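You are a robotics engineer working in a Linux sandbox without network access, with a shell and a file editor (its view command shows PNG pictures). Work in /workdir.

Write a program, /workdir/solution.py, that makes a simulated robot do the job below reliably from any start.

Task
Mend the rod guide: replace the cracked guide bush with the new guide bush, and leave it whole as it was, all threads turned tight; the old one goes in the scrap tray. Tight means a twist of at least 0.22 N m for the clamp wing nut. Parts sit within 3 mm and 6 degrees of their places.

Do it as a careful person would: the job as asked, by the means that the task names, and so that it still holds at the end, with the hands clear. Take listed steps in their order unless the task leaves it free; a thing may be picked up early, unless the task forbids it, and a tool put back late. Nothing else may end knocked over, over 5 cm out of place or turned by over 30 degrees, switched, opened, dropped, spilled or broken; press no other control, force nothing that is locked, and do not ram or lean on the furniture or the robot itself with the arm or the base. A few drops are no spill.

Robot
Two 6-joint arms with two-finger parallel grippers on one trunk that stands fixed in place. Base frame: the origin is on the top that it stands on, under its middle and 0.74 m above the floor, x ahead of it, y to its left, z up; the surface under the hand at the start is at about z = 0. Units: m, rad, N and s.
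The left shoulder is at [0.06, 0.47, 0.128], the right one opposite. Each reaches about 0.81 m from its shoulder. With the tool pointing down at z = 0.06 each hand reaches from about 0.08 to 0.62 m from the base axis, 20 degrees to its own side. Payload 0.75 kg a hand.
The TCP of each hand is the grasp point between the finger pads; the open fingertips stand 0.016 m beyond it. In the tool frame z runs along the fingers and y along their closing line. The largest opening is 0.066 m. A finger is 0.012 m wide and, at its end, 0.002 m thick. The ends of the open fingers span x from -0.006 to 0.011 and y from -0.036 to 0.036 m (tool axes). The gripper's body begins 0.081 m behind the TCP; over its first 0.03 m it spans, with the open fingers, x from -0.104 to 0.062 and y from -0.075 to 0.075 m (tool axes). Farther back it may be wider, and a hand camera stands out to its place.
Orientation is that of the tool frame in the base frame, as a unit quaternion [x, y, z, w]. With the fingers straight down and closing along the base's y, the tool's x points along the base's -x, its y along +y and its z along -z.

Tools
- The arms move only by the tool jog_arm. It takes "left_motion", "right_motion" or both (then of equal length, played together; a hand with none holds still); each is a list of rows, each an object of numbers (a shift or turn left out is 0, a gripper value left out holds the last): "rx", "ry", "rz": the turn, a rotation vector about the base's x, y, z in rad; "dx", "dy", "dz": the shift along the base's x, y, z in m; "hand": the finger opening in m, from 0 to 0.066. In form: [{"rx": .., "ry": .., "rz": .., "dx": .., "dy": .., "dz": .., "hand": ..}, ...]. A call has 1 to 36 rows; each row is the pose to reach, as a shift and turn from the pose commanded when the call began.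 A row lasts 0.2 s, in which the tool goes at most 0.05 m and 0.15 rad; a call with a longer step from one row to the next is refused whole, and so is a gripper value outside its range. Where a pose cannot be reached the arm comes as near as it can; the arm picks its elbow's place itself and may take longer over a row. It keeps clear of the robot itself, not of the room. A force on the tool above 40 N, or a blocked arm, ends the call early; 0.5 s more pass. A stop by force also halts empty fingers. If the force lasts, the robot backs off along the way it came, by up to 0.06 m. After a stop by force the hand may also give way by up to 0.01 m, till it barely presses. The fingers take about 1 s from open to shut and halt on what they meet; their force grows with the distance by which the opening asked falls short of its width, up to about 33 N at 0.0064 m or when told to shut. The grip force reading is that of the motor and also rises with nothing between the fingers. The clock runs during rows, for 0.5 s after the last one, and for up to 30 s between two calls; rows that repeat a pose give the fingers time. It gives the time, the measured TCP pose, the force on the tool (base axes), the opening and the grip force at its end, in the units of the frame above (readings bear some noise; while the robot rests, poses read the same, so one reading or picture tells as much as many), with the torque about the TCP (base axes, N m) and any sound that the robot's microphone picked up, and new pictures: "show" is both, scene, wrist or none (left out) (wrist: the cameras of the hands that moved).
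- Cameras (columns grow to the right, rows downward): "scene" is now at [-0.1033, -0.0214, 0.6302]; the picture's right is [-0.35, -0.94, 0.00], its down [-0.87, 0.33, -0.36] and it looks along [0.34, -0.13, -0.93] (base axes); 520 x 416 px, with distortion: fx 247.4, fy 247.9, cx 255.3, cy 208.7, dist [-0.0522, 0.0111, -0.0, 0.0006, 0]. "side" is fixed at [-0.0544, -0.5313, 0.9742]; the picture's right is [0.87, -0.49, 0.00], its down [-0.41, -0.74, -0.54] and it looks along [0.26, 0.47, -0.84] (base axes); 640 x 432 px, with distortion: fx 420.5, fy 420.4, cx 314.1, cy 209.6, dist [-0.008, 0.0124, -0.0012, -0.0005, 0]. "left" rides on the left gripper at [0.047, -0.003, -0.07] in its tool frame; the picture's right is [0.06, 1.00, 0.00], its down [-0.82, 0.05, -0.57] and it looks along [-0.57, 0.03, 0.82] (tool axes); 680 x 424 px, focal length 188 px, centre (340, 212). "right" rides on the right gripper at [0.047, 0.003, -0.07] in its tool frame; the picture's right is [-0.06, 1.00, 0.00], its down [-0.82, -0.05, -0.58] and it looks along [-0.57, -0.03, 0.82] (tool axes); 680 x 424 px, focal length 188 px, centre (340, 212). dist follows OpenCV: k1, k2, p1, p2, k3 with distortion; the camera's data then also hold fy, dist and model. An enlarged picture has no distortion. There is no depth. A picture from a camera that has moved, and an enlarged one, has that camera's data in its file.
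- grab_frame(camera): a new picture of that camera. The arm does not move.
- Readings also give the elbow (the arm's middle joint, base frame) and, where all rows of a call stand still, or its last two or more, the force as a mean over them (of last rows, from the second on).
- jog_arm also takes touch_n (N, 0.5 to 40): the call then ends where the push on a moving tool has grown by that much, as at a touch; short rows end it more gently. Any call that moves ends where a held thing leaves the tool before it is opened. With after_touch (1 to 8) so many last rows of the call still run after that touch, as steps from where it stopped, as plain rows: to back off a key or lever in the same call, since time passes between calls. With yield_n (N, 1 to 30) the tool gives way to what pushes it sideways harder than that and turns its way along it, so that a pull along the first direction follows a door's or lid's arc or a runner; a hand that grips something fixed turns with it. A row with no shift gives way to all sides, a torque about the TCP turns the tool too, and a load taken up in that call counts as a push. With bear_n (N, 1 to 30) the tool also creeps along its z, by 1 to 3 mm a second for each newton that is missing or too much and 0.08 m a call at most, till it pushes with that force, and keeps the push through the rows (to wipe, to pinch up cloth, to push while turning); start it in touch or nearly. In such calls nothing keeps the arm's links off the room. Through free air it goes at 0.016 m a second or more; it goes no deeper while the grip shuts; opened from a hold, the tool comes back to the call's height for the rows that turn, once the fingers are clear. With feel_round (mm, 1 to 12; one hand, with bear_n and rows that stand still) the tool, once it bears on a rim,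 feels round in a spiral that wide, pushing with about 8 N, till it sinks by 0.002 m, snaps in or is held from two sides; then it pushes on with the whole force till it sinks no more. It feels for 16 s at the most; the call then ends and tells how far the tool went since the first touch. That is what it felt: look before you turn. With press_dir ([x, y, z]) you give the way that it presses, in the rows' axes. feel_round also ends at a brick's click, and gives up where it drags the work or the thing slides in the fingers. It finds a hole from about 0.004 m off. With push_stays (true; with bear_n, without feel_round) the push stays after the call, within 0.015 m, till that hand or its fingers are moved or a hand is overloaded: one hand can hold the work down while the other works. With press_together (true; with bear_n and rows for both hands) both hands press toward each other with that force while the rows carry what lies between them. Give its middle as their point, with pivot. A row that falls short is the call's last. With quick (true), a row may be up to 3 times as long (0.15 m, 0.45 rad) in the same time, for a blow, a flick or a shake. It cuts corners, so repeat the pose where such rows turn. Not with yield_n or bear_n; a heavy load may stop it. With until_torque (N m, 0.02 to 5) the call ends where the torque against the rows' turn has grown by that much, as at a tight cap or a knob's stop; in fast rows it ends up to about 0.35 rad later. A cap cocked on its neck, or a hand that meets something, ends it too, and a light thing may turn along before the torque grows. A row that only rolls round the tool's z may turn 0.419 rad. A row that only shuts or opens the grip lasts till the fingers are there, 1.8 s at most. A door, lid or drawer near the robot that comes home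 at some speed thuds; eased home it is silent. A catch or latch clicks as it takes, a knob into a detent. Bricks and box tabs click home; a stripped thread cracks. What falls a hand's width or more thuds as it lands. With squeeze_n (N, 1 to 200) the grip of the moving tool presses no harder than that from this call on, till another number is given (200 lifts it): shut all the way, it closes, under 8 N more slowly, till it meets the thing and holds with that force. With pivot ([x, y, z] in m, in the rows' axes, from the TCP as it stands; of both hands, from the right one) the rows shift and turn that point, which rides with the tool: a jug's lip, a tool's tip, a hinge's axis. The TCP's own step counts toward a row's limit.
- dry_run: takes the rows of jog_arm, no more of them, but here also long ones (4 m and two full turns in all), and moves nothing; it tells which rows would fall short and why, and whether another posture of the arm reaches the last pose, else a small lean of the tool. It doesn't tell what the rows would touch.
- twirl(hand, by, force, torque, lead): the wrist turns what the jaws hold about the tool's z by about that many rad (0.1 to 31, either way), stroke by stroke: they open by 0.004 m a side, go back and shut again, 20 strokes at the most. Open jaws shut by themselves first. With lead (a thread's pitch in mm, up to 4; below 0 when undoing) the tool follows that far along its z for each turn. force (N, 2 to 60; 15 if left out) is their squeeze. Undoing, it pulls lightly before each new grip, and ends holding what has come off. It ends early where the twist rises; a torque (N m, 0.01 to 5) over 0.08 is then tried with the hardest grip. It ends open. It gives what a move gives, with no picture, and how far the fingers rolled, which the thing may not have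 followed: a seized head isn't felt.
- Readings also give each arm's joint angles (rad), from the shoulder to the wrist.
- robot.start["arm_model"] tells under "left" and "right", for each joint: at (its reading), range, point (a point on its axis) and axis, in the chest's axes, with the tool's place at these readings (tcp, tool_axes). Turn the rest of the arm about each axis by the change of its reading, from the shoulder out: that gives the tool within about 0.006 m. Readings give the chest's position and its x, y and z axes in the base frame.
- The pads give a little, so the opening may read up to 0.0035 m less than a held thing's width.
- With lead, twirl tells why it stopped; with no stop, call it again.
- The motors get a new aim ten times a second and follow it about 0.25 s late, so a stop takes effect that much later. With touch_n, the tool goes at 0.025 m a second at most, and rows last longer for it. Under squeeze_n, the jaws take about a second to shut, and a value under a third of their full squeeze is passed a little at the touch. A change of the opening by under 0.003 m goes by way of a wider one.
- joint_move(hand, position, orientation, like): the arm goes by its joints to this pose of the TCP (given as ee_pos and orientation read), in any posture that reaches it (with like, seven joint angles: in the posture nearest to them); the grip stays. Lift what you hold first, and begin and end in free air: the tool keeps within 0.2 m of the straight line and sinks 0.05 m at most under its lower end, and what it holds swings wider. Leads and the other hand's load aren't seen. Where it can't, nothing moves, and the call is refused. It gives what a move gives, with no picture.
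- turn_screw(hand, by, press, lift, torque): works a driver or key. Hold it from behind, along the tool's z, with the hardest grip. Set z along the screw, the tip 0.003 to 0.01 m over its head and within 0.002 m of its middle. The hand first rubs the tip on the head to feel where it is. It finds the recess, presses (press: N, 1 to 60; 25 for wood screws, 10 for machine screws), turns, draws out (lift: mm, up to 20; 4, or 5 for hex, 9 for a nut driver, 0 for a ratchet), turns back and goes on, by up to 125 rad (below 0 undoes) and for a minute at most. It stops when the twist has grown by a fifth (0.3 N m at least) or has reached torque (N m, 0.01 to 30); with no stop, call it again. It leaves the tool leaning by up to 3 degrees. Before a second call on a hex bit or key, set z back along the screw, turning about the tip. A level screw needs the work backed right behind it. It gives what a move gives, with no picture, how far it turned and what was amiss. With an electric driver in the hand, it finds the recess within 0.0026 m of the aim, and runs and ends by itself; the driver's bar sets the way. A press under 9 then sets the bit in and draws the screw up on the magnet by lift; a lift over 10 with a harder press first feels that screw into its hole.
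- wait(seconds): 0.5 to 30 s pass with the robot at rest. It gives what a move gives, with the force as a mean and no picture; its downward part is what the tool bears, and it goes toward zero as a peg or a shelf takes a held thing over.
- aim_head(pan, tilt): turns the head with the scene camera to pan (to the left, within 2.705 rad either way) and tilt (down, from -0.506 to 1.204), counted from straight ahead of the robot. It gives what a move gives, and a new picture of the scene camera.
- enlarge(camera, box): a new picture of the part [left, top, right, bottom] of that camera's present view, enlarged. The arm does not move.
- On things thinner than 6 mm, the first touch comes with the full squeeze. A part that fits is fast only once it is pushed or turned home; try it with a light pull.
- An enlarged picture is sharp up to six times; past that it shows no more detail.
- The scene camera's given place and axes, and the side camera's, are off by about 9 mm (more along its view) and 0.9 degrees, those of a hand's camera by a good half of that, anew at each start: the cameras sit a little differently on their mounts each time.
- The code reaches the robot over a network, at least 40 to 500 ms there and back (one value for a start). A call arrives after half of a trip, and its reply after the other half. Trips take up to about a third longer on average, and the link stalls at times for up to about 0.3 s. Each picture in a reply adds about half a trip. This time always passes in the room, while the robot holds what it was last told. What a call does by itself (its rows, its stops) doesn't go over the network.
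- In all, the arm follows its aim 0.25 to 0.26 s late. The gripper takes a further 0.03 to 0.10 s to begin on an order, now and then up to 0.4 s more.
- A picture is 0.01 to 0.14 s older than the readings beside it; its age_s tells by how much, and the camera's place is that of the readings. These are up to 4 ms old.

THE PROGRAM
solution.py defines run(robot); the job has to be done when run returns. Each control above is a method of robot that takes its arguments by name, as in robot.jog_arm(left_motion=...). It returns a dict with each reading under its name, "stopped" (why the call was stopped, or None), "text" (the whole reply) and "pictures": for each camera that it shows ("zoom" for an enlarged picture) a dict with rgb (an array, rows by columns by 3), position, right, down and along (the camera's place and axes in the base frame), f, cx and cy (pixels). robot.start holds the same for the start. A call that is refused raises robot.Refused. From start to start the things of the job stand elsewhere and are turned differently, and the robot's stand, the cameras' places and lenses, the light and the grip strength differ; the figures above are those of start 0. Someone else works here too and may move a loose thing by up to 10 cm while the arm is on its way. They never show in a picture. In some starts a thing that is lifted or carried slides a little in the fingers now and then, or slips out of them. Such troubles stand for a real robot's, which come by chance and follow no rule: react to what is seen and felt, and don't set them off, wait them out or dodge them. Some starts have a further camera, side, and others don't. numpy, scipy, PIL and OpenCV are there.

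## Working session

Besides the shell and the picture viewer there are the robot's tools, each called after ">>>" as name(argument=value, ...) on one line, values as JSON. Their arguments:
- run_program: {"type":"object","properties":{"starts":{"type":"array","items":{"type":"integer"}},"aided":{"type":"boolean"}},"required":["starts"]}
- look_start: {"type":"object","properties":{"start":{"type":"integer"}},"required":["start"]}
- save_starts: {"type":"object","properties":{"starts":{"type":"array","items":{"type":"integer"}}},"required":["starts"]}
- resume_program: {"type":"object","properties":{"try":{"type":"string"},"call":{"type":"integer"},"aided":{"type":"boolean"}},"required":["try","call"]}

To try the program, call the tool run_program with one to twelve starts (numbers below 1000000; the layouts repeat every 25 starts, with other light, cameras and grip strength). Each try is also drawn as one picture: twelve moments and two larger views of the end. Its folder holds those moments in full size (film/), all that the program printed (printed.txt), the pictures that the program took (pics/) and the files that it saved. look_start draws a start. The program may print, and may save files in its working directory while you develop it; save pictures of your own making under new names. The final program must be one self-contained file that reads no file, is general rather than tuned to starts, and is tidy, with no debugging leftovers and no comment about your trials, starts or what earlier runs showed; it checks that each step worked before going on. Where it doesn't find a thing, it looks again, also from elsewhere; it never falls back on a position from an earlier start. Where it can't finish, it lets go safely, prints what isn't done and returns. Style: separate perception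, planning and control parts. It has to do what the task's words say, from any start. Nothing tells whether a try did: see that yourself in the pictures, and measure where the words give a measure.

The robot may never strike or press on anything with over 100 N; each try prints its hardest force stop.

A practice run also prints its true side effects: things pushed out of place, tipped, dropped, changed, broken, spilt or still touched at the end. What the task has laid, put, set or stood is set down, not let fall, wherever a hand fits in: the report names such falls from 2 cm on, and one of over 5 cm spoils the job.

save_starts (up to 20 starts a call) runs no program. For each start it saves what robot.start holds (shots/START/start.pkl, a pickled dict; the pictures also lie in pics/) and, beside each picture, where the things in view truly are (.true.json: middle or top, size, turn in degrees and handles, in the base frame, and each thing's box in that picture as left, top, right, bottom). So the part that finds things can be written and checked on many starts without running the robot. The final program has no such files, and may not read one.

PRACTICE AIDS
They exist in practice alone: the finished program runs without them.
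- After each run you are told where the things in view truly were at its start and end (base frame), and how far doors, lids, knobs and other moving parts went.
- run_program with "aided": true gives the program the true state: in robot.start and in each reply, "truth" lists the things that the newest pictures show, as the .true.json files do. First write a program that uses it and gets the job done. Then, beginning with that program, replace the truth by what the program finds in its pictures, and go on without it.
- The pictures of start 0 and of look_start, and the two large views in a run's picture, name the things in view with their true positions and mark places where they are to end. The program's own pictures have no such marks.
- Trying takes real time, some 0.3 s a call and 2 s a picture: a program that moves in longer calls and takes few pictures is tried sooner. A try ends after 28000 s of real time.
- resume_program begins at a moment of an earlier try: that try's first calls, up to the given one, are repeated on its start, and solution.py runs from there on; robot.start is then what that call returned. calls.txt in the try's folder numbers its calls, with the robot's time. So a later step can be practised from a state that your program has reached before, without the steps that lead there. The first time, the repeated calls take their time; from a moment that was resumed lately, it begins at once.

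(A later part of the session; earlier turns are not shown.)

```bash
cd /workdir && cat src/i_plan.py src/g_chain.py
```

```text
# ----------------------------------------------------------------------------
# Planning: grasps, free places and the hand's room
# ----------------------------------------------------------------------------

def from_above(tip, yaw):
    """The tool's pose with the fingers straight down and their ends at this point."""
    return pose(np.asarray(tip) + Z * FINGER_END, pointing_down(yaw))


class Grasp:
    """A way to hold a part, given in its frame: where the fingers end, how they point, and how they close.

    Only a proper grasp serves to fit the part. Any other takes it to the bare table, to be righted there.
    """

    def __init__(self, tip, approach, closing, width, proper=True, offset=3.5):
        axes = np.column_stack([np.cross(closing, approach), closing, approach])
        self.T = pose(mm(*tip), axes) @ pose(-X * offset * MM - Z * FINGER_END)
        self.width, self.opening, self.proper = width * MM, (width + 15) * MM, proper


SIGNS = (-1, 1)
NUT_FINGER_HEIGHT = 3.2 * MM
GRASPS = {
    NUT: [Grasp((0, 0, NUT_FINGER_HEIGHT / MM), -Z, s * Y, 17.7, offset=0) for s in SIGNS],
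    CLAMP: [Grasp((0, 24 * s, 5), -Z, s * X, 24, offset=0) for s in SIGNS],
    BUSH: [Grasp((0, 0, 8), -Z, s * X, 35) for s in SIGNS],
    ROD: [Grasp((KNOB[0] / MM, 0, -3.5), -Z, s * Y, 22, offset=3) for s in SIGNS],
}
# Lines along which a part can be pinched: middle, direction, length, and how far the fingers reach beyond.
PINCH_LINES = {
    NUT: [((0, 0, 18.5), X, 40.3, 4)]
    + [((0, 0, 6), turn(Z * angle * DEG) @ X, 17.7, 2.5) for angle in (55, 90, 125)]
    + [line for s in SIGNS for line in (((0, 7 * s, 6), Z, 12.4, 5.5), ((15 * s, 0, 17), Y, 4, 4))],
    CLAMP: [((0, y, 8.5), X, 24, 0) for y in (-44, -22, 22, 44)] + [((0, 22 * s, 8.5), Z, 17, -3) for s in SIGNS],
    BUSH: [((0, 0, 0), X, 35, -4)]
    + [((x, 0, 0), turn(X * k * np.pi / 4) @ Y, width, 4)
       for k in range(4) for x, width in ((-15, 34), (0, 26), (15, 34))],
    ROD: [],
}
GRASPS[OLD_BUSH], PINCH_LINES[OLD_BUSH] = GRASPS[BUSH], PINCH_LINES[BUSH]


class Rest:
    """A way to set down a part that sits in the tool at the pose held: its pose T over the origin, and the cost.

    A hand that leans about its closing line turns the part by as much. One that leans sideways stands it
    on an edge, over which it then tips it by a quarter turn in all.
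    """

    LEANS = [Y * angle * DEG for angle in range(-55, 36, 5)] + [X * s * 50 * DEG for s in SIGNS]

    def __init__(self, kind, grasp, held, lean):
        self.tips = lean[0] != 0
        self.pressed = self.tips or grasp.proper
        T = kind.resting(pointing_down(0) @ turn(lean) @ held[:3, :3])
        tool = T @ inv(held)
        fingers, body = apply(tool, finger_skin(grasp.width + 4 * MM)), apply(tool, GRIPPER)
        lowest = min(fingers[:, 2].min(), body[:, 2].min() - 0.018)
        self.T = raised(T, max(-lowest, 0 if self.pressed else 2 * MM))
        up = -turn(lean * (1.8, 1, 1))[2] @ held[:3, :3]
        askew = abs(np.arcsin(np.clip(up[0], -1, 1))) if kind.round_about_x else np.arccos(np.clip(up[2], -1, 1))
        left = askew if askew < 36 * DEG else 2.5 if askew < 135 * DEG else 4
        self.cost = left + 0.4 * lean @ lean + 40 * apply(self.T, kind.middle)[2] + 100 * max(-lowest, 0)


def best_rest(kind, grasp, held, leans=Rest.LEANS):
    if grasp.proper:
        return Rest(kind, grasp, inv(grasp.T), 0 * X)
    return min((Rest(kind, grasp, held, lean) for lean in leans), key=lambda rest: rest.cost)


def pinches(kind, T):
    """The grasps along those pinch lines that are about level, with the part at pose T; each with a cost."""
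    up = T[2, :3]
    floor = (kind.points @ up).min() + 0.5 * MM
    for centre, line, width, beyond in PINCH_LINES[kind]:
        for sign, swing in product(SIGNS, (-45, -30, -15, 0, 15, 30)) if abs(line @ up) < 0.6 else ():
            approach = turn(sign * line * swing * DEG) @ unit(line * (line @ up) - up)
            grasp = Grasp(centre + beyond * approach, approach, sign * line, width, False)
            sunk = max(floor - (apply(grasp.T, finger_skin(grasp.opening)) @ up).min(), 0)
            grasp.T = pose(up * sunk) @ grasp.T
            shut = apply(grasp.T, finger_skin(grasp.width + 2 * MM))
            if sunk < 4 * MM and not kind.body.hides(-approach, shut).any():
                yield grasp, 0.6 + 150 * sunk + 8 * norm(mm(*centre) - kind.middle)


def ranked_grasps(kind, T, anyhow):
    """The grasps for a part at pose T with their costs, the cheapest first; anyhow: it need not be righted."""
    ranked = []
    for grasp, cost in [(grasp, 0.0) for grasp in GRASPS[kind]] + list(pinches(kind, T)):
        tool = T @ grasp.T
        lean, clearance = np.arccos(np.clip(-tool[2, 2], -1, 1)), apply(tool, GRIPPER)[:, 2].min()
        if lean < (40 if grasp.proper else 50) * DEG and clearance > 0.018:
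            cost += (2 if grasp.proper else 0.7) * lean ** 2 + 40 * max(0.035 - clearance, 0)
            if not grasp.proper:
                cost += best_rest(kind, grasp, inv(grasp.T), [0 * X] if anyhow else Rest.LEANS).cost
            ranked.append((grasp, cost))
    return sorted(ranked, key=lambda pair: pair[1])


def detours(start, end):
    """The two upper corners of a way: first as they are, then moved ever farther from the pole."""
    way = (end - start)[:3, 3]
    closest = start[:3, 3] + way * np.clip(-(start[:2, 3] @ way[:2]) / (way[:2] @ way[:2] + 1e-9), 0, 1)
    yield start, end
    for size in (0.02, 0.04, 0.07, 0.1):
        aside = pose((unit(closest * (1, 1, 0)) + 0.5 * (X + Z)) * size)
        yield from ((aside @ start, end), (start, aside @ end), (aside @ start, aside @ end))


class Room:
    """The bare table as the head saw it, the camera pole, and what stands tall at the table's far side."""

    POLE_RADIUS, FOOT_RADIUS, WRIST_RADIUS = 0.033, 0.05, 0.05
    MARGIN = 0.03

    def __init__(self, bench):
        self.bench = bench
        self.bare, self.ahead = np.zeros(Plan.POINTS.shape[:2], bool), np.ones(Plan.POINTS.shape[:2])

    def chart(self, view):
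        bare = cv2.morphologyEx(Plan(view).bare().astype(np.uint8), cv2.MORPH_OPEN, np.ones((7, 7), np.uint8)) > 0
        self.bare = bare & (Plan.POINTS[..., 0] > -0.02)
        low = bare | Plan.within(self.bench.guide.pose, mm(-100, -65), mm(100, 65))
        self.ahead = Plan.depth(np.maximum.accumulate(low[::-1], axis=0)[::-1])

    def crowding(self, hand, q):
        """A measure of how near gripper and wrist come to the pole, which leans back, and to the tall things."""
        tool, _, joints = hand.chain.links(q)
        hull = np.vstack([joints[4], apply(tool, GRIPPER), apply(tool, finger_skin(0.04))])
        apart = np.hypot(hull[:, 0] + np.maximum(0.4 * hull[:, 2] - 0.035, 0), hull[:, 1])
        apart[0] -= self.WRIST_RADIUS
        pole = (apart - np.where(hull[:, 2] < 0.06, self.FOOT_RADIUS, self.POLE_RADIUS)).min()
        hull = apply(hand.bearings.true_pose(q) @ inv(tool), hull[:1 + len(GRIPPER)])
        before = Plan.read(self.ahead, hull) + 0.3 * hull[:, 2]
        before[0] -= self.WRIST_RADIUS
        gaps = np.array([pole, before.min()])
        return 10 * np.maximum(self.MARGIN - gaps, 0).sum() + 100 * max(0.005 - pole, 0)

    def strain(self, hand, q):
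        """A measure of how near the arm is to being stretched, folded, or straight in the wrist."""
        elbow, twist, pitch, roll = q[2], abs(q[3]), q[4], abs(q[5])
        if roll > 2.75 or pitch < 0.3 or twist > 1.6:
            return np.inf
        wrist = 4 * max(0.7 - pitch, 0) + 4 * max(twist - 1, 0) + 0.01 * roll ** 2
        return wrist + 8 * max(elbow - 2.3, 0) * max(twist - 0.2, 0) + 15 * max(0.03 - hand.chain.spare(q), 0)

    def cost(self, hand, poses):
        joints = [hand.joints_for(T) for T in poses]
        if any(q is None for q in joints):
            return np.inf
        return sum(self.crowding(hand, q) + self.strain(hand, q) for q in joints)

    def way(self, hand, start, end, goal):
        """Poses that lead to the goal by these two corners, which are moved where the way would be crowded."""
        here, ways = hand.pose, []
        for corners in detours(start, end):
            first, second = map(hand.drawn_in, corners)
            stops = [first] * (norm(first - here) > 3 * MM) + [second] * (norm(second - goal) > 3 * MM) + [goal]
            try:
                costs = [self.crowding(hand, q) for q in [hand.arm.joints] + hand.path(stops, 0.02)]
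            except Trouble:
                continue
            if max(costs) < max(costs[0], costs[-1], 0.12) + 0.03:
                return stops
            ways.append((max(costs), stops))
        if not ways:
            raise Trouble(f"the {hand.side} arm has no way to where it is needed")
        return min(ways, key=lambda way: way[0])[1]

    def easiest(self, hand, options):
        """Of several lists of tool poses, the index of the one that suits the arm best."""
        costs = [self.cost(hand, poses) for poses in options]
        if min(costs) == np.inf:
            raise Trouble(f"a place is out of the {hand.side} arm's reach")
        return int(np.argmin(costs))

    def serves(self, hand, part, places):
        """Whether a hand that holds the part properly reaches one of these poses, with something to spare."""
        spare = pose(unit((places[0][:3, 3] - hand.chain.shoulder) * (1, 1, 0)) * 0.01 + Z * 0.07)
        return any(self.cost(hand, [spare @ P @ grasp.T]) < np.inf
                   for P in places for grasp in GRASPS[part.kind])

    def hindrance(self, part, T, opening):
        """A measure of how much is in the way of the hand at pose T, or nearly so, and of like tries that failed."""
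        shifts = mm((0, 0, 0), (4, 0, 0), (-4, 0, 0), (0, 4, 0), (0, -4, 0), (0, 0, -18), (0, 0, -35))
        skin = apply(T, np.vstack(finger_skin(opening) + shifts[:, None]))
        hits = self.bench.others(part).hides(100 * Z, skin).reshape(len(shifts), -1)
        struck = Placed(gripper_model(opening), T).hides(-100 * Z, self.bench.cloud(part)).sum()
        alike = [abs(F[:3, 1] @ T[:3, 1]) > 0.9 and norm((F - T)[:2, 3]) < 0.025 for F in part.tries]
        return 0.6 * hits.any(1).sum() + 0.01 * hits.sum() + 0.8 * np.sqrt(struck) + 1.2 * sum(alike)

    def best_grasp(self, hand, part, places, anyhow):
        """The grasp that suits the part as it lies, and its cost; a proper one has to suit one of these poses too."""
        best, least = None, np.inf
        for grasp, cost in ranked_grasps(part.kind, part.pose, anyhow):
            if cost >= least:
                break
            T = part.pose @ grasp.T
            cost += self.cost(hand, [T, T @ pose(-Z * 0.04)])
            if cost < least and grasp.proper:
                cost += min((self.cost(hand, [P @ grasp.T]) for P in places), default=0)
            if cost < least and (part.holder is Table or not grasp.proper):
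                cost += self.hindrance(part, T, grasp.opening)
            if cost < least:
                best, least = grasp, cost
        note("grasps", hand.side, round(least, 2), best and (best.proper, round(best.width * 1e3), np.round((part.pose @ best.T)[2, :3], 2)))
        return best, least

    def free_place(self, part, rest, near, hands):
        """A pose like rest on the bare table, near a point and within the hands' reach; the first holds the part."""
        bench, points = self.bench, Plan.POINTS
        taken = Plan.within(bench.guide.pose, mm(-120, -85), mm(120, 85))
        taken |= Plan.within(bench.guide.pose, mm(0, -25), mm(210, 25))
        for other in bench.parts:
            if other.holder is Table and other not in (part, bench.guide):
                taken |= np.linalg.norm(points - other.middle[:2], axis=2) < other.kind.radius
        depth, untaken = Plan.depth(self.bare & ~taken), Plan.depth(~taken)
        cost = np.linalg.norm(points - near[:2], axis=2) + 5 * np.maximum(0.09 - self.ahead, 0)
        cost += 5 * np.maximum(0.15 - np.linalg.norm(points, axis=2), 0)
        cost += sum(np.linalg.norm(points - F[:2, 3], axis=2) < 0.05 for F in part.tries)
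        for hand in hands:
            cost += self.remoteness(hand, points)
        options = []
        for yaw in np.arange(0, 2 * np.pi, np.pi / 6):
            turned = flat_pose(0, 0, 0, yaw) @ rest
            tool = turned @ inv(part.T)
            hull = np.vstack([apply(tool, GRIPPER * share) for share in (0.5, 1)])
            ends = [s * turned[:3, 1] * max(part.kind.radius - 0.022, 0) for s in (-1, 0, 1)]
            room = [Plan.read(depth, points + point[:2]) - 0.036 for point in ends]
            room += [Plan.read(depth, points + point[:2]) - 0.01 for point in hull[hull[:, 2] < 0.04]]
            room += [Plan.read(untaken, points + point[:2]) for point in hull[hull[:, 2] < 0.09][::2]]
            total = cost - 20 * np.minimum(np.min(room, axis=0), 0)
            if tool[2, 2] > -0.9:
                total += self.remoteness(hands[0], points - 0.17 * tool[:2, 2], 0.08)
            shift = pose((*points[np.unravel_index(total.argmin(), total.shape)], 0))
            tool = shift @ tool
            effort = self.cost(hands[0], [tool, raised(tool, 0.1), tool @ pose(-Z * 0.06)])
            effort += self.hindrance(part, tool, part.grasp.opening)
            options.append((total.min() + effort, shift @ turned))
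        total, place = min(options, key=lambda option: option[0])
        note("place", round(total, 2), mmdeg(difference(np.eye(4), place)), np.round((place @ inv(part.T))[2, :3], 2))
        if total == np.inf:
            raise Trouble(f"there is no place for the {part.name}")
        return place

    def remoteness(self, hand, points, band=0.16):
        """A measure of how far points lie outside the ring round the shoulder in which the wrist is at ease."""
        return 20 * np.maximum(np.abs(np.linalg.norm(points - hand.chain.shoulder[:2], axis=2) - 0.375) - band, 0)

    def viewpoint(self, hand, part, spot, unlike=None):
        """A pose from which the hand's camera sees a part at this spot; from another side than the view unlike."""
        back = (hand.chain.shoulder - spot) * (1, 1, 0)
        tip = spot * (1, 1, 0) + unit(back) * max(0.01, norm(back) - 0.52) + Z * max(0.1, spot[2] + 0.06)
        outward = unit(tip * (1, 1, 0)) * max(0.06, 0.16 - norm(tip[:2]))
        aside = unit((spot - apply(self.bench.guide.pose, SADDLE)) * (1, 1, 0)) * 0.05
        around = spot + mm((0, 0, 0), (12, 0, 0), (-12, 0, 0), (0, 12, 0), (0, -12, 0))
        others, options = self.bench.others(part), []
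        for away, k in product((0 * X, unit(back) * 0.06, outward, aside), range(-2, 3)):
            T = from_above(tip + away, heading(back) + k * np.pi / 4)
            eye = (T @ hand.mount)[:3, 3]
            apart = norm(unit(eye - spot) - unit(unlike.camera[:3, 3] - spot)) if unlike else 0.0
            cost = self.cost(hand, [T]) + others.hides(eye, around).mean() + norm(away) - 1.5 * min(apart, 0.4)
            options.append((cost, T))
        return min(options, key=lambda option: option[0])[1]

    def stroke_range(self, hand, tip):
        """The half turn of the wrist's roll in which the hand is least crowded over this point."""
        q = hand.joints_for(from_above(tip, heading(hand.chain.shoulder - tip)))
        if q is None:
            raise Trouble(f"a wing nut is out of the {hand.side} arm's reach")
        rolls = np.arange(-2.5, 2.51, 0.1)
        costs = [self.crowding(hand, np.r_[q[:5], r]) + 0.003 * r * r for r in rolls]
        low = rolls[np.convolve(costs, np.ones(32), "valid").argmin()]
        return low, low + np.pi

# ----------------------------------------------------------------------------
# Planning: an arm's kinematics
# ----------------------------------------------------------------------------

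class Chain:
    """The six turning joints of one arm, from the robot's own model.

    The arms are each other's mirror images. Here the wrist's roll counts about the tool's z on both.
    """

    def __init__(self, start, side):
        model = start["arm_model"][side]
        chest = pose(start["chest position"], np.array(start["chest axes"], float).T)
        self.tool = chest @ pose(model["tcp"], Rotation.from_matrix(np.array(model["tool_axes"]).T).as_matrix())
        self.used = [i for i, axis in enumerate(model["axis"]) if norm(axis) > 0.5]
        axes = unit(np.array(model["axis"])[self.used]) @ chest[:3, :3].T
        self.signs = np.r_[np.ones(5), np.sign(axes[5] @ self.tool[:3, 2])]
        self.axes = axes * self.signs[:, None]
        self.points = apply(chest, np.array(model["point"])[self.used])
        self.at = self.angles(model["at"])
        self.low, self.high = np.sort([self.angles(ends) for ends in np.transpose(model["range"])], axis=0)
        self.shoulder = self.points[1]

    def angles(self, readings):
        return np.array(readings)[self.used] * self.signs

    def links(self, q):
        """Tool pose, and the axis and a point of each joint."""
        T, axes, points = np.eye(4), [], []
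        for axis, point, R in zip(self.axes, self.points, turn(self.axes * (q - self.at)[:, None])):
            axes.append(T[:3, :3] @ axis)
            points.append(apply(T, point))
            T = T @ pose(point - R @ point, R)
        return T @ self.tool, np.array(axes), np.array(points)

    def forward(self, q):
        """Tool pose, and its shift and turn in the base's axes per unit of each joint."""
        T, axes, points = self.links(q)
        return T, np.vstack([np.cross(axes, T[:3, 3] - points).T, axes.T])

    def tool_pose(self, q):
        return self.links(q)[0]

    def spare(self, q):
        """How much farther the wrist could go from the shoulder."""
        shoulder, elbow, wrist = self.links(q)[2][[1, 2, 4]]
        return norm(elbow - shoulder) + norm(wrist - elbow) - norm(wrist - shoulder)

    def guess(self, T):
        """Joints with the elbow up and the tool pointing down, turned toward pose T."""
        q = np.array([self.axes[0, 2] * heading(T[:3, 3] - self.shoulder), 0.2, 1.4, 0, 1.5, 0])
        now, axes, _ = self.links(q)
        q[5] = axes[5] @ turn_vector(T @ inv(now))
        return q

    def solve(self, T, q):
        """Joints near q that give pose T, or None."""
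        q = np.array(q, float)
        for _ in range(40):
            now, J = self.forward(q)
            error = np.r_[T[:3, 3] - now[:3, 3], turn_vector(T[:3, :3] @ now[:3, :3].T)]
            if norm(error) < 1e-6:
                return q
            step = np.linalg.solve(J.T @ J + 1e-7 * np.eye(6), J.T @ error)
            q += step * min(1.0, 0.3 / np.abs(step).max())
        return None
```

```bash
cd /workdir && cat src/n_job.py src/z_main.py
```

```text
# ----------------------------------------------------------------------------
# The job
# ----------------------------------------------------------------------------

def seated(part, place, axis):
    """Whether a part lies at this pose in its holder's frame, with this axis of its own in line."""
    off, middle = inv(place) @ part.T, part.kind.middle
    shift, askew = apply(off, middle) - middle, norm(np.cross(off[:3, :3] @ axis, axis))
    return norm(shift[:2]) < 2.8 * MM and abs(shift[2]) < 4.5 * MM and askew < 5 * DEG


class Job(Threading):
    """The steps. Each can be begun again after a trouble, and goes on from how things then are."""

    ROD_PULL = 0.075
    TRIES = 8

    def steps(self):
        return [("find the things", self.prepare),
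                ("take the first wing nut off", lambda: self.take_nut_off(0)),
                ("take the second wing nut off", lambda: self.take_nut_off(1)),
                ("take the clamp off", self.take_clamp_off),
                ("draw the rod back", lambda: self.slide_rod(self.ROD_PULL, 5 * MM)),
                ("put the cracked bush in the tray", self.scrap_old_bush),
                ("fit the new bush", self.fit_new_bush),
                ("push the rod home", lambda: self.slide_rod(0.0, 1.2 * MM)),
                ("put the clamp on", self.put_clamp_on),
                ("screw the first wing nut tight", lambda: self.put_nut_on(0)),
                ("screw the second wing nut tight", lambda: self.put_nut_on(1)),
                ("stand clear", self.free_hands)]

    def prepare(self):
        for hand in (self.left, self.right):
            self.park(hand)
            if not (hand.calibrate() or hand.calibrate()):
                raise Trouble(f"the {hand.side} camera does not show its fingers clearly")
        for part in (self.bench.guide, self.bench.tray, self.bench.new_bush):
            self.survey(part)
        self.take_bearings(self.right)

    def hand_for(self, part, places):
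        return self.able_hands(part, [self.bench.guide.pose @ place for place in places])[0]

    def nut_places(self, index):
        """The poses at which a nut's thread begins."""
        return [flat_pose(*STUDS[index][:2], CLAMP_TOP + self.THREAD, k * np.pi / 4) for k in range(8)]

    def take_nut_off(self, index):
        nut = self.bench.nuts[index]
        hand = self.hand_for(nut, self.nut_places(index))
        if nut.holder is self.bench.guide:
            self.unscrew(hand, nut, STUDS[index])
        self.put_aside(self.fetch(nut), nut, hand)

    def take_clamp_off(self):
        clamp = self.bench.clamp
        self.put_aside(self.fetch(clamp), clamp, self.hand_for(clamp, [pose(SADDLE)]))

    def slide_rod(self, to, within):
        rod, guide = self.bench.rod, self.bench.guide
        hand = self.hand_for(rod, [pose(Z * ROD_HEIGHT)])
        self.use(hand)
        for _ in range(4):
            self.seize(hand, rod, [guide.pose @ pose((to, 0, ROD_HEIGHT))])
            for most in [4 * MM] + [0.02] * 10:
                at = (inv(guide.pose) @ rod.pose)[0, 3]
                if abs(to - at) < within / 2:
                    break
                goal = guide.pose @ pose((at + np.clip(to - at, -most, most), 0, ROD_HEIGHT)) @ inv(rod.T)
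                self.look(hand, hand.go(goal, speed=0.008, free=False, show="wrist"))
                note("rod", mmdeg(difference(guide.pose, rod.pose)), ft(hand))
            self.let_go(hand, rod, guide, True)
            note("rod at", mmdeg(difference(np.eye(4), rod.T)))
            if abs(rod.T[0, 3] - to) < within:
                return
        raise Trouble("the rod does not slide")

    def scrapped(self):
        bush = self.bench.old_bush
        at = apply(inv(self.bench.tray.pose), bush.middle)
        return bush.holder is Table and np.abs(at[:2]).max() < 0.05 and at[2] < 0.035

    def scrap_old_bush(self):
        bush, tray = self.bench.old_bush, self.bench.tray
        if self.scrapped():
            return
        hand = self.fetch(bush, [raised(tray.pose, BUSH_RADIUS)], anyhow=True)
        rest = best_rest(bush.kind, bush.grasp, bush.T, [0 * X])
        for _ in range(3):
            before = tray.middle
            places = [tray.pose @ flat_pose(0, 0, TRAY_FLOOR, k * np.pi / 2) @ rest.T for k in range(4)]
            place = places[self.room.easiest(hand, [[P @ inv(bush.T)] for P in places])]
            view = self.look(hand, self.travel(hand, raised(place, 0.09) @ inv(bush.T), show="wrist"), False)
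            if not self.bench.measure(view, tray, spread_of(6, 4, 1, 3)):
                raise Trouble("the scrap tray is not where it was", tray)
            if norm((tray.middle - before)[:2]) < 0.012:
                break
        self.lower(hand, bush, place, rest.pressed)
        self.let_go(hand, bush, Table, False)
        if not self.scrapped():
            raise Trouble("the cracked bush is not in the tray")

    def fit(self, part, places, mouth):
        hand = self.fetch(part, [self.bench.guide.pose @ place for place in places])
        self.insert(hand, part, places, mouth)

    def fit_new_bush(self):
        bush = self.bench.new_bush
        self.fit(bush, [flat_pose(*SADDLE, yaw) for yaw in (0, np.pi)], 0.016)
        if not seated(bush, pose(SADDLE), X):
            raise Trouble("the new bush does not sit in the saddle")

    def put_clamp_on(self):
        clamp = self.bench.clamp
        self.fit(clamp, [pose(SADDLE)], STUD_TOP - SADDLE[2])
        if not seated(clamp, pose(SADDLE), Y):
            raise Trouble("the clamp does not sit on the saddle")

    def put_nut_on(self, index):
        nut, places, start = self.bench.nuts[index], self.nut_places(index), CLAMP_TOP + self.THREAD
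        if nut.holder is not self.bench.guide or nut.T[2, 3] > start + 2.5 * MM:
            self.fit(nut, places, STUD_TOP - start)
        self.screw_down(self.hand_for(nut, places), nut, STUDS[index])

    def free_hands(self):
        """Lets go of what is fixed, takes note of what has been lost, and parks the hands."""
        for hand in (self.left, self.right):
            part = self.load(hand)
            if hand.arm.blocked and part is not self.bench.rod:
                self.back_off(hand)
            if part is self.bench.rod:
                part.put(self.bench.guide)
            elif part:
                hand.grip(0.0)
                if hand.opening < part.grasp.width - 4.5 * MM:
                    part.put(Table, raised(part.pose, 0.015 - part.middle[2]))
                    part.lost = True
            if not self.load(hand):
                hand.grip(max(hand.opening, 0.044))
            self.park(hand)

    def regroup(self, missing):
        """After a trouble: finds the guide again, and then whatever is not where it was thought to be."""
        bench = self.bench
        self.free_hands()
        self.sides.rotate()
        if bench.guide.holder is None:
            return
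        if missing is bench.guide:
            self.survey(missing)
        view = self.take_bearings(self.right)
        if missing is bench.tray:
            self.survey(missing)
        elif missing is bench.rod:
            bench.measure(view, missing, spread_of(25, 1, 1, 1))
        elif missing and missing.kind.tumbles and missing.holder in (Table, bench.guide):
            missing.lost = True
        for part in bench.parts:
            if part.lost:
                self.locate(part)

    def attempt(self, step):
        trouble = None
        for _ in range(self.TRIES):
            try:
                if trouble:
                    self.regroup(trouble.missing)
                return step()
            except Trouble as new_trouble:
                trouble = new_trouble
                note("TROUBLE", trouble)
        raise trouble

    def give_up(self):
        """Sets down what is held and stands clear, as far as that can still be done."""
        unloading = [lambda hand=hand: self.unload(hand) for hand in (self.left, self.right)]
        for action in (self.free_hands, *unloading, self.free_hands):
            try:
                action()
            except Trouble as trouble:
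                print(f"While standing clear: {trouble}.")

    def unload(self, hand):
        if self.load(hand):
            self.put_aside(hand, self.load(hand), hand)


def run(robot):
    job = Job(Link(robot))
    steps = job.steps()
    for index, (_, step) in enumerate(steps):
        try:
            job.attempt(step)
        except Trouble as trouble:
            job.give_up()
            print(f"Stopped, because {trouble}. Not done: {'; '.join(name for name, _ in steps[index:])}.")
            return
    print("The rod guide has its new bush, both wing nuts are tight, and the cracked bush is in the tray.")
```

```bash
cd /workdir && cat src/m_skills.py
```

```text
# ----------------------------------------------------------------------------
# Control: handling parts
# ----------------------------------------------------------------------------

class Handling:
    """Finding, picking up, carrying and placing, each checked by sight or feel."""

    CLEAR = 0.10
    HOVER = 0.035

    def __init__(self, link):
        self.left, self.right, self.head = Hand(link, "left"), Hand(link, "right"), Head(link)
        self.bench = Bench()
        self.room = Room(self.bench)
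        self.sides = deque((0.0, 0.5, -0.5))

    def load(self, hand):
        return next((part for part in self.bench.parts if part.holder is hand), None)

    def lowest(self, hand, T):
        """The height of the lowest point of the hand or its load, with the tool at this pose."""
        load = self.load(hand)
        points = np.vstack([Z * FINGER_END, GRIPPER, *([apply(load.T, load.kind.points)] if load else [])])
        return apply(T, points)[:, 2].min()

    def travel(self, hand, goal, **options):
        """Up, across and down to a pose, with the fingers and their load above everything on the table."""
        here, stops = hand.pose, [goal]
        if norm((goal - here)[:2, 3]) > 0.012 or norm(turn_vector(goal @ inv(here))) > 0.2:
            start, end = (raised(T, max(self.CLEAR - self.lowest(hand, T), 0)) for T in (here, goal))
            stops = self.room.way(hand, start, end, goal)
        return hand.go(*stops, **options)

    def back_off(self, hand):
        """Takes a hand that could not go on a little way to where its arm is more at ease."""
        hand.arm.blocked = False
        options = [pose(turn(Z * k * np.pi / 4) @ mm(25, 0, 15)) @ hand.pose for k in range(8)]
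        hand.go(options[self.room.easiest(hand, [[T] for T in options])], speed=0.008, free=False)

    def park(self, hand):
        inward = -np.sign(hand.chain.shoulder[1])
        goal = from_above(hand.chain.shoulder * (1, 1, 0) + (0.14, inward * 0.14, 0.19), heading((-1, -inward)))
        if norm(difference(hand.pose, goal)) > 0.03:
            self.travel(hand, goal)

    def use(self, hand):
        """Makes room for this hand, and lets it find its bearings."""
        self.park(self.left if hand is self.right else self.right)
        if hand.bearings.seen_at is None:
            self.take_bearings(hand)

    def spot(self, part):
        """A part's pose as the head's camera finds it, from one side or another; None if it does not."""
        self.park(self.left)
        self.park(self.right)
        for pan in self.sides:
            view = self.head.view(pan)
            finds = self.bench.search(view, part, part.middle if part.holder else mm(200, 0, 0), self.head.closer)
            if finds:
                return finds[0].T

    def survey(self, part):
        T = self.spot(part)
        if T is None:
            raise Trouble(f"the {part.name} is not to be seen", part)
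        self.bench.found(part, T)
        if part is self.bench.guide:
            self.room.chart(self.head.lens)

    def likely_spots(self, part):
        """Where a lost part was last known, where the head sees it, and round the guide, which hides things."""
        yield part.middle
        T = self.spot(part)
        if T is not None:
            yield apply(T, part.kind.middle)
        for x, y in ((-90, -80), (-90, 80), (70, 80), (70, -80)):
            yield apply(self.bench.guide.pose, mm(x, y, 0))

    def peer(self, hand, part, spot, unlike=None):
        goal = self.room.viewpoint(hand, part, spot, unlike)
        return self.look(hand, self.travel(hand, goal, opening=FULL_OPENING, show="wrist"), False)

    def locate(self, part):
        """Finds a lost part with a hand's camera, and makes sure of it from a second side."""
        bench = self.bench
        for spot in self.likely_spots(part):
            hand = self.left if spot[1] > 0.08 else self.right
            self.use(hand)
            for find in bench.search(self.peer(hand, part, spot), part, spot, hand.closer)[:3]:
                middle = apply(find.T, part.kind.middle)
                self.peer(hand, part, middle, find.view)
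                find = bench.confirm(hand.closer(middle, 0.012 + 1.45 * part.kind.radius), part, find)
                if find.rating >= bench.LIKELY:
                    return bench.found(part, find.T)
        raise Trouble(f"the {part.name} is not to be found", part)

    def look(self, hand, reply=None, insist=True):
        """Takes the hand's bearings from the guide. insist: the guide has to be in sight from here."""
        view = hand.view(reply)
        if not self.bench.sight(hand, view, insist) and insist:
            raise Trouble("the rod guide is not where it was", self.bench.guide)
        return view

    def take_bearings(self, hand):
        """Looks at the guide from well above it, twice over if this hand never has."""
        for height in (0.17, 0.13)[:1 + (hand.bearings.seen_at is None)]:
            middle = self.bench.guide.pose[:3, 3]
            back = (hand.chain.shoulder - middle) * (1, 1, 0)
            tip = middle + unit(back) * max(0.06, norm(back) - 0.5) + Z * height
            goal = from_above(tip, heading(back) + (0.17 - height) * 10 + self.sides[0])
            view = self.look(hand, self.travel(hand, goal, show="wrist"))
        return view

    def examine(self, hand, part, spread):
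        margin = 3 * spread[0] + 0.2 * part.kind.radius
        return self.bench.measure(hand.closer(part.middle, part.kind.radius + margin), part, spread)

    def find(self, hand, part, spread):
        if not self.examine(hand, part, spread):
            raise Trouble(f"the {part.name} is not where it was", part)

    def seize(self, hand, part, places, anyhow=False):
        """Goes to a part, looks at it twice on the way down, and grips it."""
        built_in = part.holder is self.bench.guide
        spread = spread_of(1.5, 1, 1.5, 1.5) if built_in else spread_of(5, 6, 5, 5)
        for _ in range(4):
            grasp, cost = self.room.best_grasp(hand, part, places, anyhow)
            if cost == np.inf:
                raise Trouble(f"the {part.name} is out of the {hand.side} arm's reach")
            planned = part.pose @ grasp.T
            reply = self.travel(hand, planned @ pose(-Z * self.HOVER), opening=grasp.opening, show="wrist")
            self.look(hand, reply, built_in)
            self.find(hand, part, spread)
            change = difference(planned, part.pose @ grasp.T)
            if norm(change[:3]) < 6 * MM and norm(change[3:]) < 10 * DEG:
                break
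        else:
            raise Trouble(f"the {part.name} does not keep its place", part)
        goal = part.pose @ grasp.T
        part.tries.append(goal)
        clear = grasp.proper and (built_in or not self.bench.over_guide(part.middle, 0.02))
        if clear:
            hand.go(goal, speed=0.012)
        else:
            self.grope(hand, part, goal @ pose(-Z * 3 * MM))
        self.look(hand, insist=built_in)
        self.find(hand, part, spread / 2)
        goal = part.pose @ grasp.T
        hand.settle(goal if clear else self.grope(hand, part, goal), within=1 * MM)
        hand.grip(0.0)
        note("seize", part.name, grasp.proper, ft(hand))
        if abs(hand.opening + 1 * MM - grasp.width) > 2.5 * MM:
            raise Trouble(f"the {part.name} was not gripped", part)
        part.put(hand)
        part.grasp = grasp

    def grope(self, hand, part, goal):
        """Feeds the open fingers toward a part, past whatever may be near it. Returns the pose that they can reach."""
        short = hand.feed(goal, goal[:3, 2], 0.0)
        if short > 6 * MM:
            raise Trouble(f"the fingers do not get down to the {part.name}", part)
        return goal @ pose(-Z * short * (short > 2 * MM))

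    def draw_out(self, hand, part):
        """Lifts the held part straight off its seat."""
        rest, height = hand.pose, 0.011
        if self.bench.over_guide(part.middle, 0.0):
            free_from = STUD_TOP + 0.008 if part.kind in (CLAMP, NUT) else ROD_HEIGHT + 0.005
            height = max(height, free_from - self.lowest(hand, rest))
        if hand.feed(raised(rest, height), Z, 0.0) > 7 * MM:
            hand.go(rest, speed=0.006, free=False)
            hand.grip(part.grasp.opening)
            part.put(Table)
            raise Trouble(f"the {part.name} does not come off", part)
        self.check_hold(hand, part)
        part.tries.clear()

    def check_hold(self, hand, part):
        """Measures how the part sits in the fingers."""
        if hand.opening < part.grasp.width - 4.5 * MM:
            raise Trouble(f"the {part.name} slipped out of the fingers", part)
        if not self.examine(hand, part, spread_of(2, 2.5, 5, 4)):
            self.examine(hand, part, spread_of(4, 5, 14, 10))
        note("held", part.name, mmdeg(difference(inv(part.grasp.T), part.T)), round(hand.opening * 1e3, 1))

    def able_hands(self, part, places):
        """The hands that can bring a part to one of these poses, or take it from there."""
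        hands = [hand for hand in (self.right, self.left) if not places or self.room.serves(hand, part, places)]
        if not hands:
            raise Trouble(f"the place of the {part.name} is out of reach")
        return hands

    def fetch(self, part, places=(), anyhow=False):
        """Gets a part into a hand that can take it to one of these poses. Returns that hand.

        On the way it may have to be found again, handed on by way of the table, or, unless it may be held
        anyhow, turned up.
        """
        hands = self.able_hands(part, places)

        def effort(hand):
            cost = self.room.best_grasp(hand, part, (), anyhow and hand in hands)[1]
            return cost + 0.3 * (hand not in hands) + 0.2 * (hand is self.left)
        for _ in range(10):
            if part.lost:
                self.locate(part)
            held = part.holder in (self.right, self.left)
            hand = part.holder if held else min((self.right, self.left), key=effort)
            self.use(hand)
            if not held:
                self.seize(hand, part, places if hand in hands and not anyhow else (), anyhow and hand in hands)
                self.draw_out(hand, part)
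            if hand in hands and (anyhow or part.grasp.proper):
                return hand
            self.put_aside(hand, part, hands[0])
        raise Trouble(f"the {part.name} does not come to lie so that it can be taken")

    def let_go(self, hand, part, holder, insist):
        """Opens, draws back, and measures how the part has come to rest."""
        hand.grip(part.grasp.opening)
        part.put(holder)
        self.look(hand, hand.go(hand.pose @ pose(-Z * self.HOVER), speed=0.012, show="wrist"), insist)
        self.find(hand, part, spread_of(2, 2, 3, 3))

    def let_topple(self, hand, part):
        """Opens and draws back from a part that stands on an edge, so that it settles as it will."""
        hand.grip(part.grasp.opening)
        part.put(Table)
        part.lost = True
        hand.go(hand.pose @ pose(-Z * self.HOVER), speed=0.012)

    def tip_over(self, hand, part):
        """With the part standing on an edge, loosens the grip and draws it over that edge with the upper finger."""
        hand.grip(hand.opening + 4 * MM)
        part.put(Table)
        part.lost = True
        here = hand.pose
        back = -unit(here[:3, 2] * (1, 1, 0))
        hand.go(*[pose(back * a + Z * b) @ here for a, b in mm((14, 0), (30, 12), (45, 40))], speed=0.004, free=False)

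    def lower(self, hand, part, place, pressed):
        """Lowers the held part to this pose over a level surface, or, if pressed, until it rests on it."""
        goal = place @ inv(part.T)
        part.tries.append(goal)
        self.look(hand, self.travel(hand, raised(goal, 0.014), show="wrist"), False)
        self.check_hold(hand, part)
        if hand.feed(place @ inv(part.T) if part.grasp.proper else goal, -Z, 0.018 * pressed) > 8 * MM:
            raise Trouble(f"something is in the way of the {part.name}")
        part.tries.clear()

    def put_aside(self, hand, part, taker):
        """Sets the held part down on the bare table: to right it, or else for the hand that takes it next."""
        rest, saddle = best_rest(part.kind, part.grasp, part.T), apply(self.bench.guide.pose, SADDLE)
        hands = [hand, taker] if part.grasp.proper else [hand]
        note("rest", rest.tips, round(rest.cost, 2), np.round(rest.T[2], 3))
        self.lower(hand, part, self.room.free_place(part, rest.T, saddle, hands), rest.pressed)
        if part.grasp.proper:
            self.let_go(hand, part, Table, False)
        elif rest.tips:
            self.tip_over(hand, part)
        else:
            self.let_topple(hand, part)

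    def insert(self, hand, part, places, mouth):
        """Lowers the held part to one of these poses in the guide's frame; it enters at the height mouth above it."""
        guide = self.bench.guide
        place = places[self.room.easiest(hand, [[guide.pose @ P @ inv(part.T)] for P in places])]

        def tool(height):
            return raised(guide.pose @ place, height) @ inv(part.T)
        self.look(hand, self.travel(hand, tool(mouth + 0.016), show="wrist"))
        for _ in range(4):
            self.check_hold(hand, part)
            self.look(hand, hand.go(tool(mouth + 4 * MM), speed=0.012, show="wrist"))
            self.check_hold(hand, part)
            hand.settle(tool(mouth + 4 * MM), part.T[:3, 3])
            if hand.feed(tool(0), -Z, 6 * MM) < 4 * MM:
                break
            self.look(hand, hand.go(tool(mouth + 0.01), speed=0.006, free=False, show="wrist"))
        else:
            self.put_aside(hand, part, hand)
            raise Trouble(f"the {part.name} does not go in")
        self.let_go(hand, part, guide, True)
        note("inserted", part.name, mmdeg(difference(place, part.T)))


class Threading(Handling):
    """Turning the wing nuts by half turns of the wrist, with the fingers on the hub between the wings."""

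    PITCH = 1.25 * MM
    THREAD = 7.7 * MM
    PASSING = 0.054
    TIGHT = 0.62
    STUCK = 0.7

    def over_stud(self, hand, stud, height, roll):
        """The tool's pose on a stud's axis, with the fingers' ends at this height and the wrist at this roll."""
        tip = apply(self.bench.guide.pose, stud + Z * height)
        T = from_above(tip, heading(hand.chain.shoulder - tip))
        q = hand.joints_for(T)
        if q is None:
            raise Trouble(f"a wing nut is out of the {hand.side} arm's reach")
        return T @ pose(rotation=turn(Z * (roll - q[5])))

    def wing_roll(self, hand, nut, stud, low):
        """The wrist's roll within half a turn above low at which the fingers pass beside the wings."""
        T = self.over_stud(hand, stud, CLAMP_TOP, 0.0)
        return low + (heading((inv(T) @ nut.pose)[:3, 0]) - low) % np.pi

    def on_hub(self, hand, nut, stud, low=None):
        """The tool's pose for gripping the hub: with the wrist's roll above low, or else near its present one."""
        low = hand.arm.joints[5] - np.pi / 2 if low is None else low
        return self.over_stud(hand, stud, nut.T[2, 3] + NUT_FINGER_HEIGHT, self.wing_roll(hand, nut, stud, low))

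    def gauge(self, hand, nut, stud, reply):
        """Measures the height and turn of a nut on its stud."""
        self.look(hand, reply)
        if not self.examine(hand, nut, spread_of(0.7, 1.5, 1.5, 20)):
            raise Trouble("a wing nut is not to be seen on its stud", nut)
        note("nut at", mmdeg(difference(pose(stud), nut.T)))
        nut.T = flat_pose(*stud[:2], nut.T[2, 3], heading(nut.T[:3, 0]))

    def reach_nut(self, hand, nut, stud, low):
        self.use(hand)
        above = raised(self.on_hub(hand, nut, stud, low), 0.028)
        self.gauge(hand, nut, stud, self.travel(hand, above, opening=self.PASSING, show="wrist"))
        goal = self.on_hub(hand, nut, stud)
        self.look(hand, hand.go(raised(goal, 0.028), goal, speed=0.012, show="wrist"))
        hand.settle(self.on_hub(hand, nut, stud), within=1 * MM)

    def regrip(self, hand, nut, stud, low, look):
        reply = hand.roll(self.wing_roll(hand, nut, stud, low), self.PASSING, show="wrist" if look else "none")
        if look:
            self.gauge(hand, nut, stud, reply)
            hand.settle(self.on_hub(hand, nut, stud), within=1.2 * MM)

    def turn_nut(self, hand, nut, roll, shut=True):
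        """Rolls the wrist to this reading. shut: after gripping the hub of a nut that ought to run freely."""
        before = hand.arm.joints[5]
        if shut:
            hand.roll(roll, 0.0, until_torque=self.STUCK)
        else:
            hand.roll(roll)
        turned = before - hand.arm.joints[5]
        nut.T = raised(nut.T, turned * self.PITCH / (2 * np.pi)) @ pose(rotation=turn(Z * turned))
        note("turn", round(turned, 2), ft(hand))
        if abs(hand.opening - 2 * HUB_RADIUS) > 3.5 * MM:
            raise Trouble("a wing nut was not gripped", nut)

    def unscrew(self, hand, nut, stud):
        """Undoes a nut and lifts it off its stud."""
        low, _ = self.room.stroke_range(hand, nut.middle)
        self.reach_nut(hand, nut, stud, low + 0.2)
        for stroke in range(22):
            self.turn_nut(hand, nut, low)
            if nut.T[2, 3] > CLAMP_TOP + self.THREAD + 1 * MM:
                rest = hand.pose
                if hand.feed(raised(rest, 0.011), Z, 0.0) < 7 * MM:
                    nut.put(hand, hand.pose @ inv(rest) @ nut.pose)
                    nut.grasp = min(GRASPS[NUT], key=lambda grasp: norm(turn_vector(nut.T @ grasp.T)))
                    return self.draw_out(hand, nut)
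                hand.go(rest, free=False)
            self.regrip(hand, nut, stud, low + 0.2, stroke % 3 == 0 and nut.T[2, 3] < CLAMP_TOP + self.THREAD)
        raise Trouble("a wing nut does not come off")

    def tighten(self, hand, nut, high):
        """Turns on in small steps while the twist is watched. Tells if the nut got tight within the stroke."""
        hand.grip(0.0)
        twist = 0.0
        while hand.arm.joints[5] < high - 0.02:
            step = float(np.clip((self.TIGHT - twist) / 2.2, 0.04, 0.22))
            self.turn_nut(hand, nut, hand.arm.aim[5] + step, shut=False)
            twist = abs(hand.arm.reading("torque")[2])
            if twist >= self.TIGHT:
                return True
        return False

    def screw_down(self, hand, nut, stud):
        """Runs a nut down its stud and turns it tight."""
        low, high = self.room.stroke_range(hand, nut.middle)
        self.reach_nut(hand, nut, stud, low - 0.2)
        for stroke in range(26):
            near_seat = nut.T[2, 3] < CLAMP_TOP + 1.6 * MM
            if not near_seat:
                self.turn_nut(hand, nut, high)
            elif self.tighten(hand, nut, high):
                break
            self.regrip(hand, nut, stud, low - 0.2, stroke % 3 == 2 or nut.T[2, 3] < CLAMP_TOP + 2.3 * MM)
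        else:
            raise Trouble("a wing nut does not get tight")
        hand.roll(hand.arm.joints[5] - 0.3)
        hand.grip(self.PASSING)
        self.gauge(hand, nut, stud, hand.go(raised(hand.pose, 0.03), show="wrist"))
        if abs(nut.T[2, 3] - CLAMP_TOP) > 2.5 * MM:
            raise Trouble("a wing nut is tight before it is down")
```

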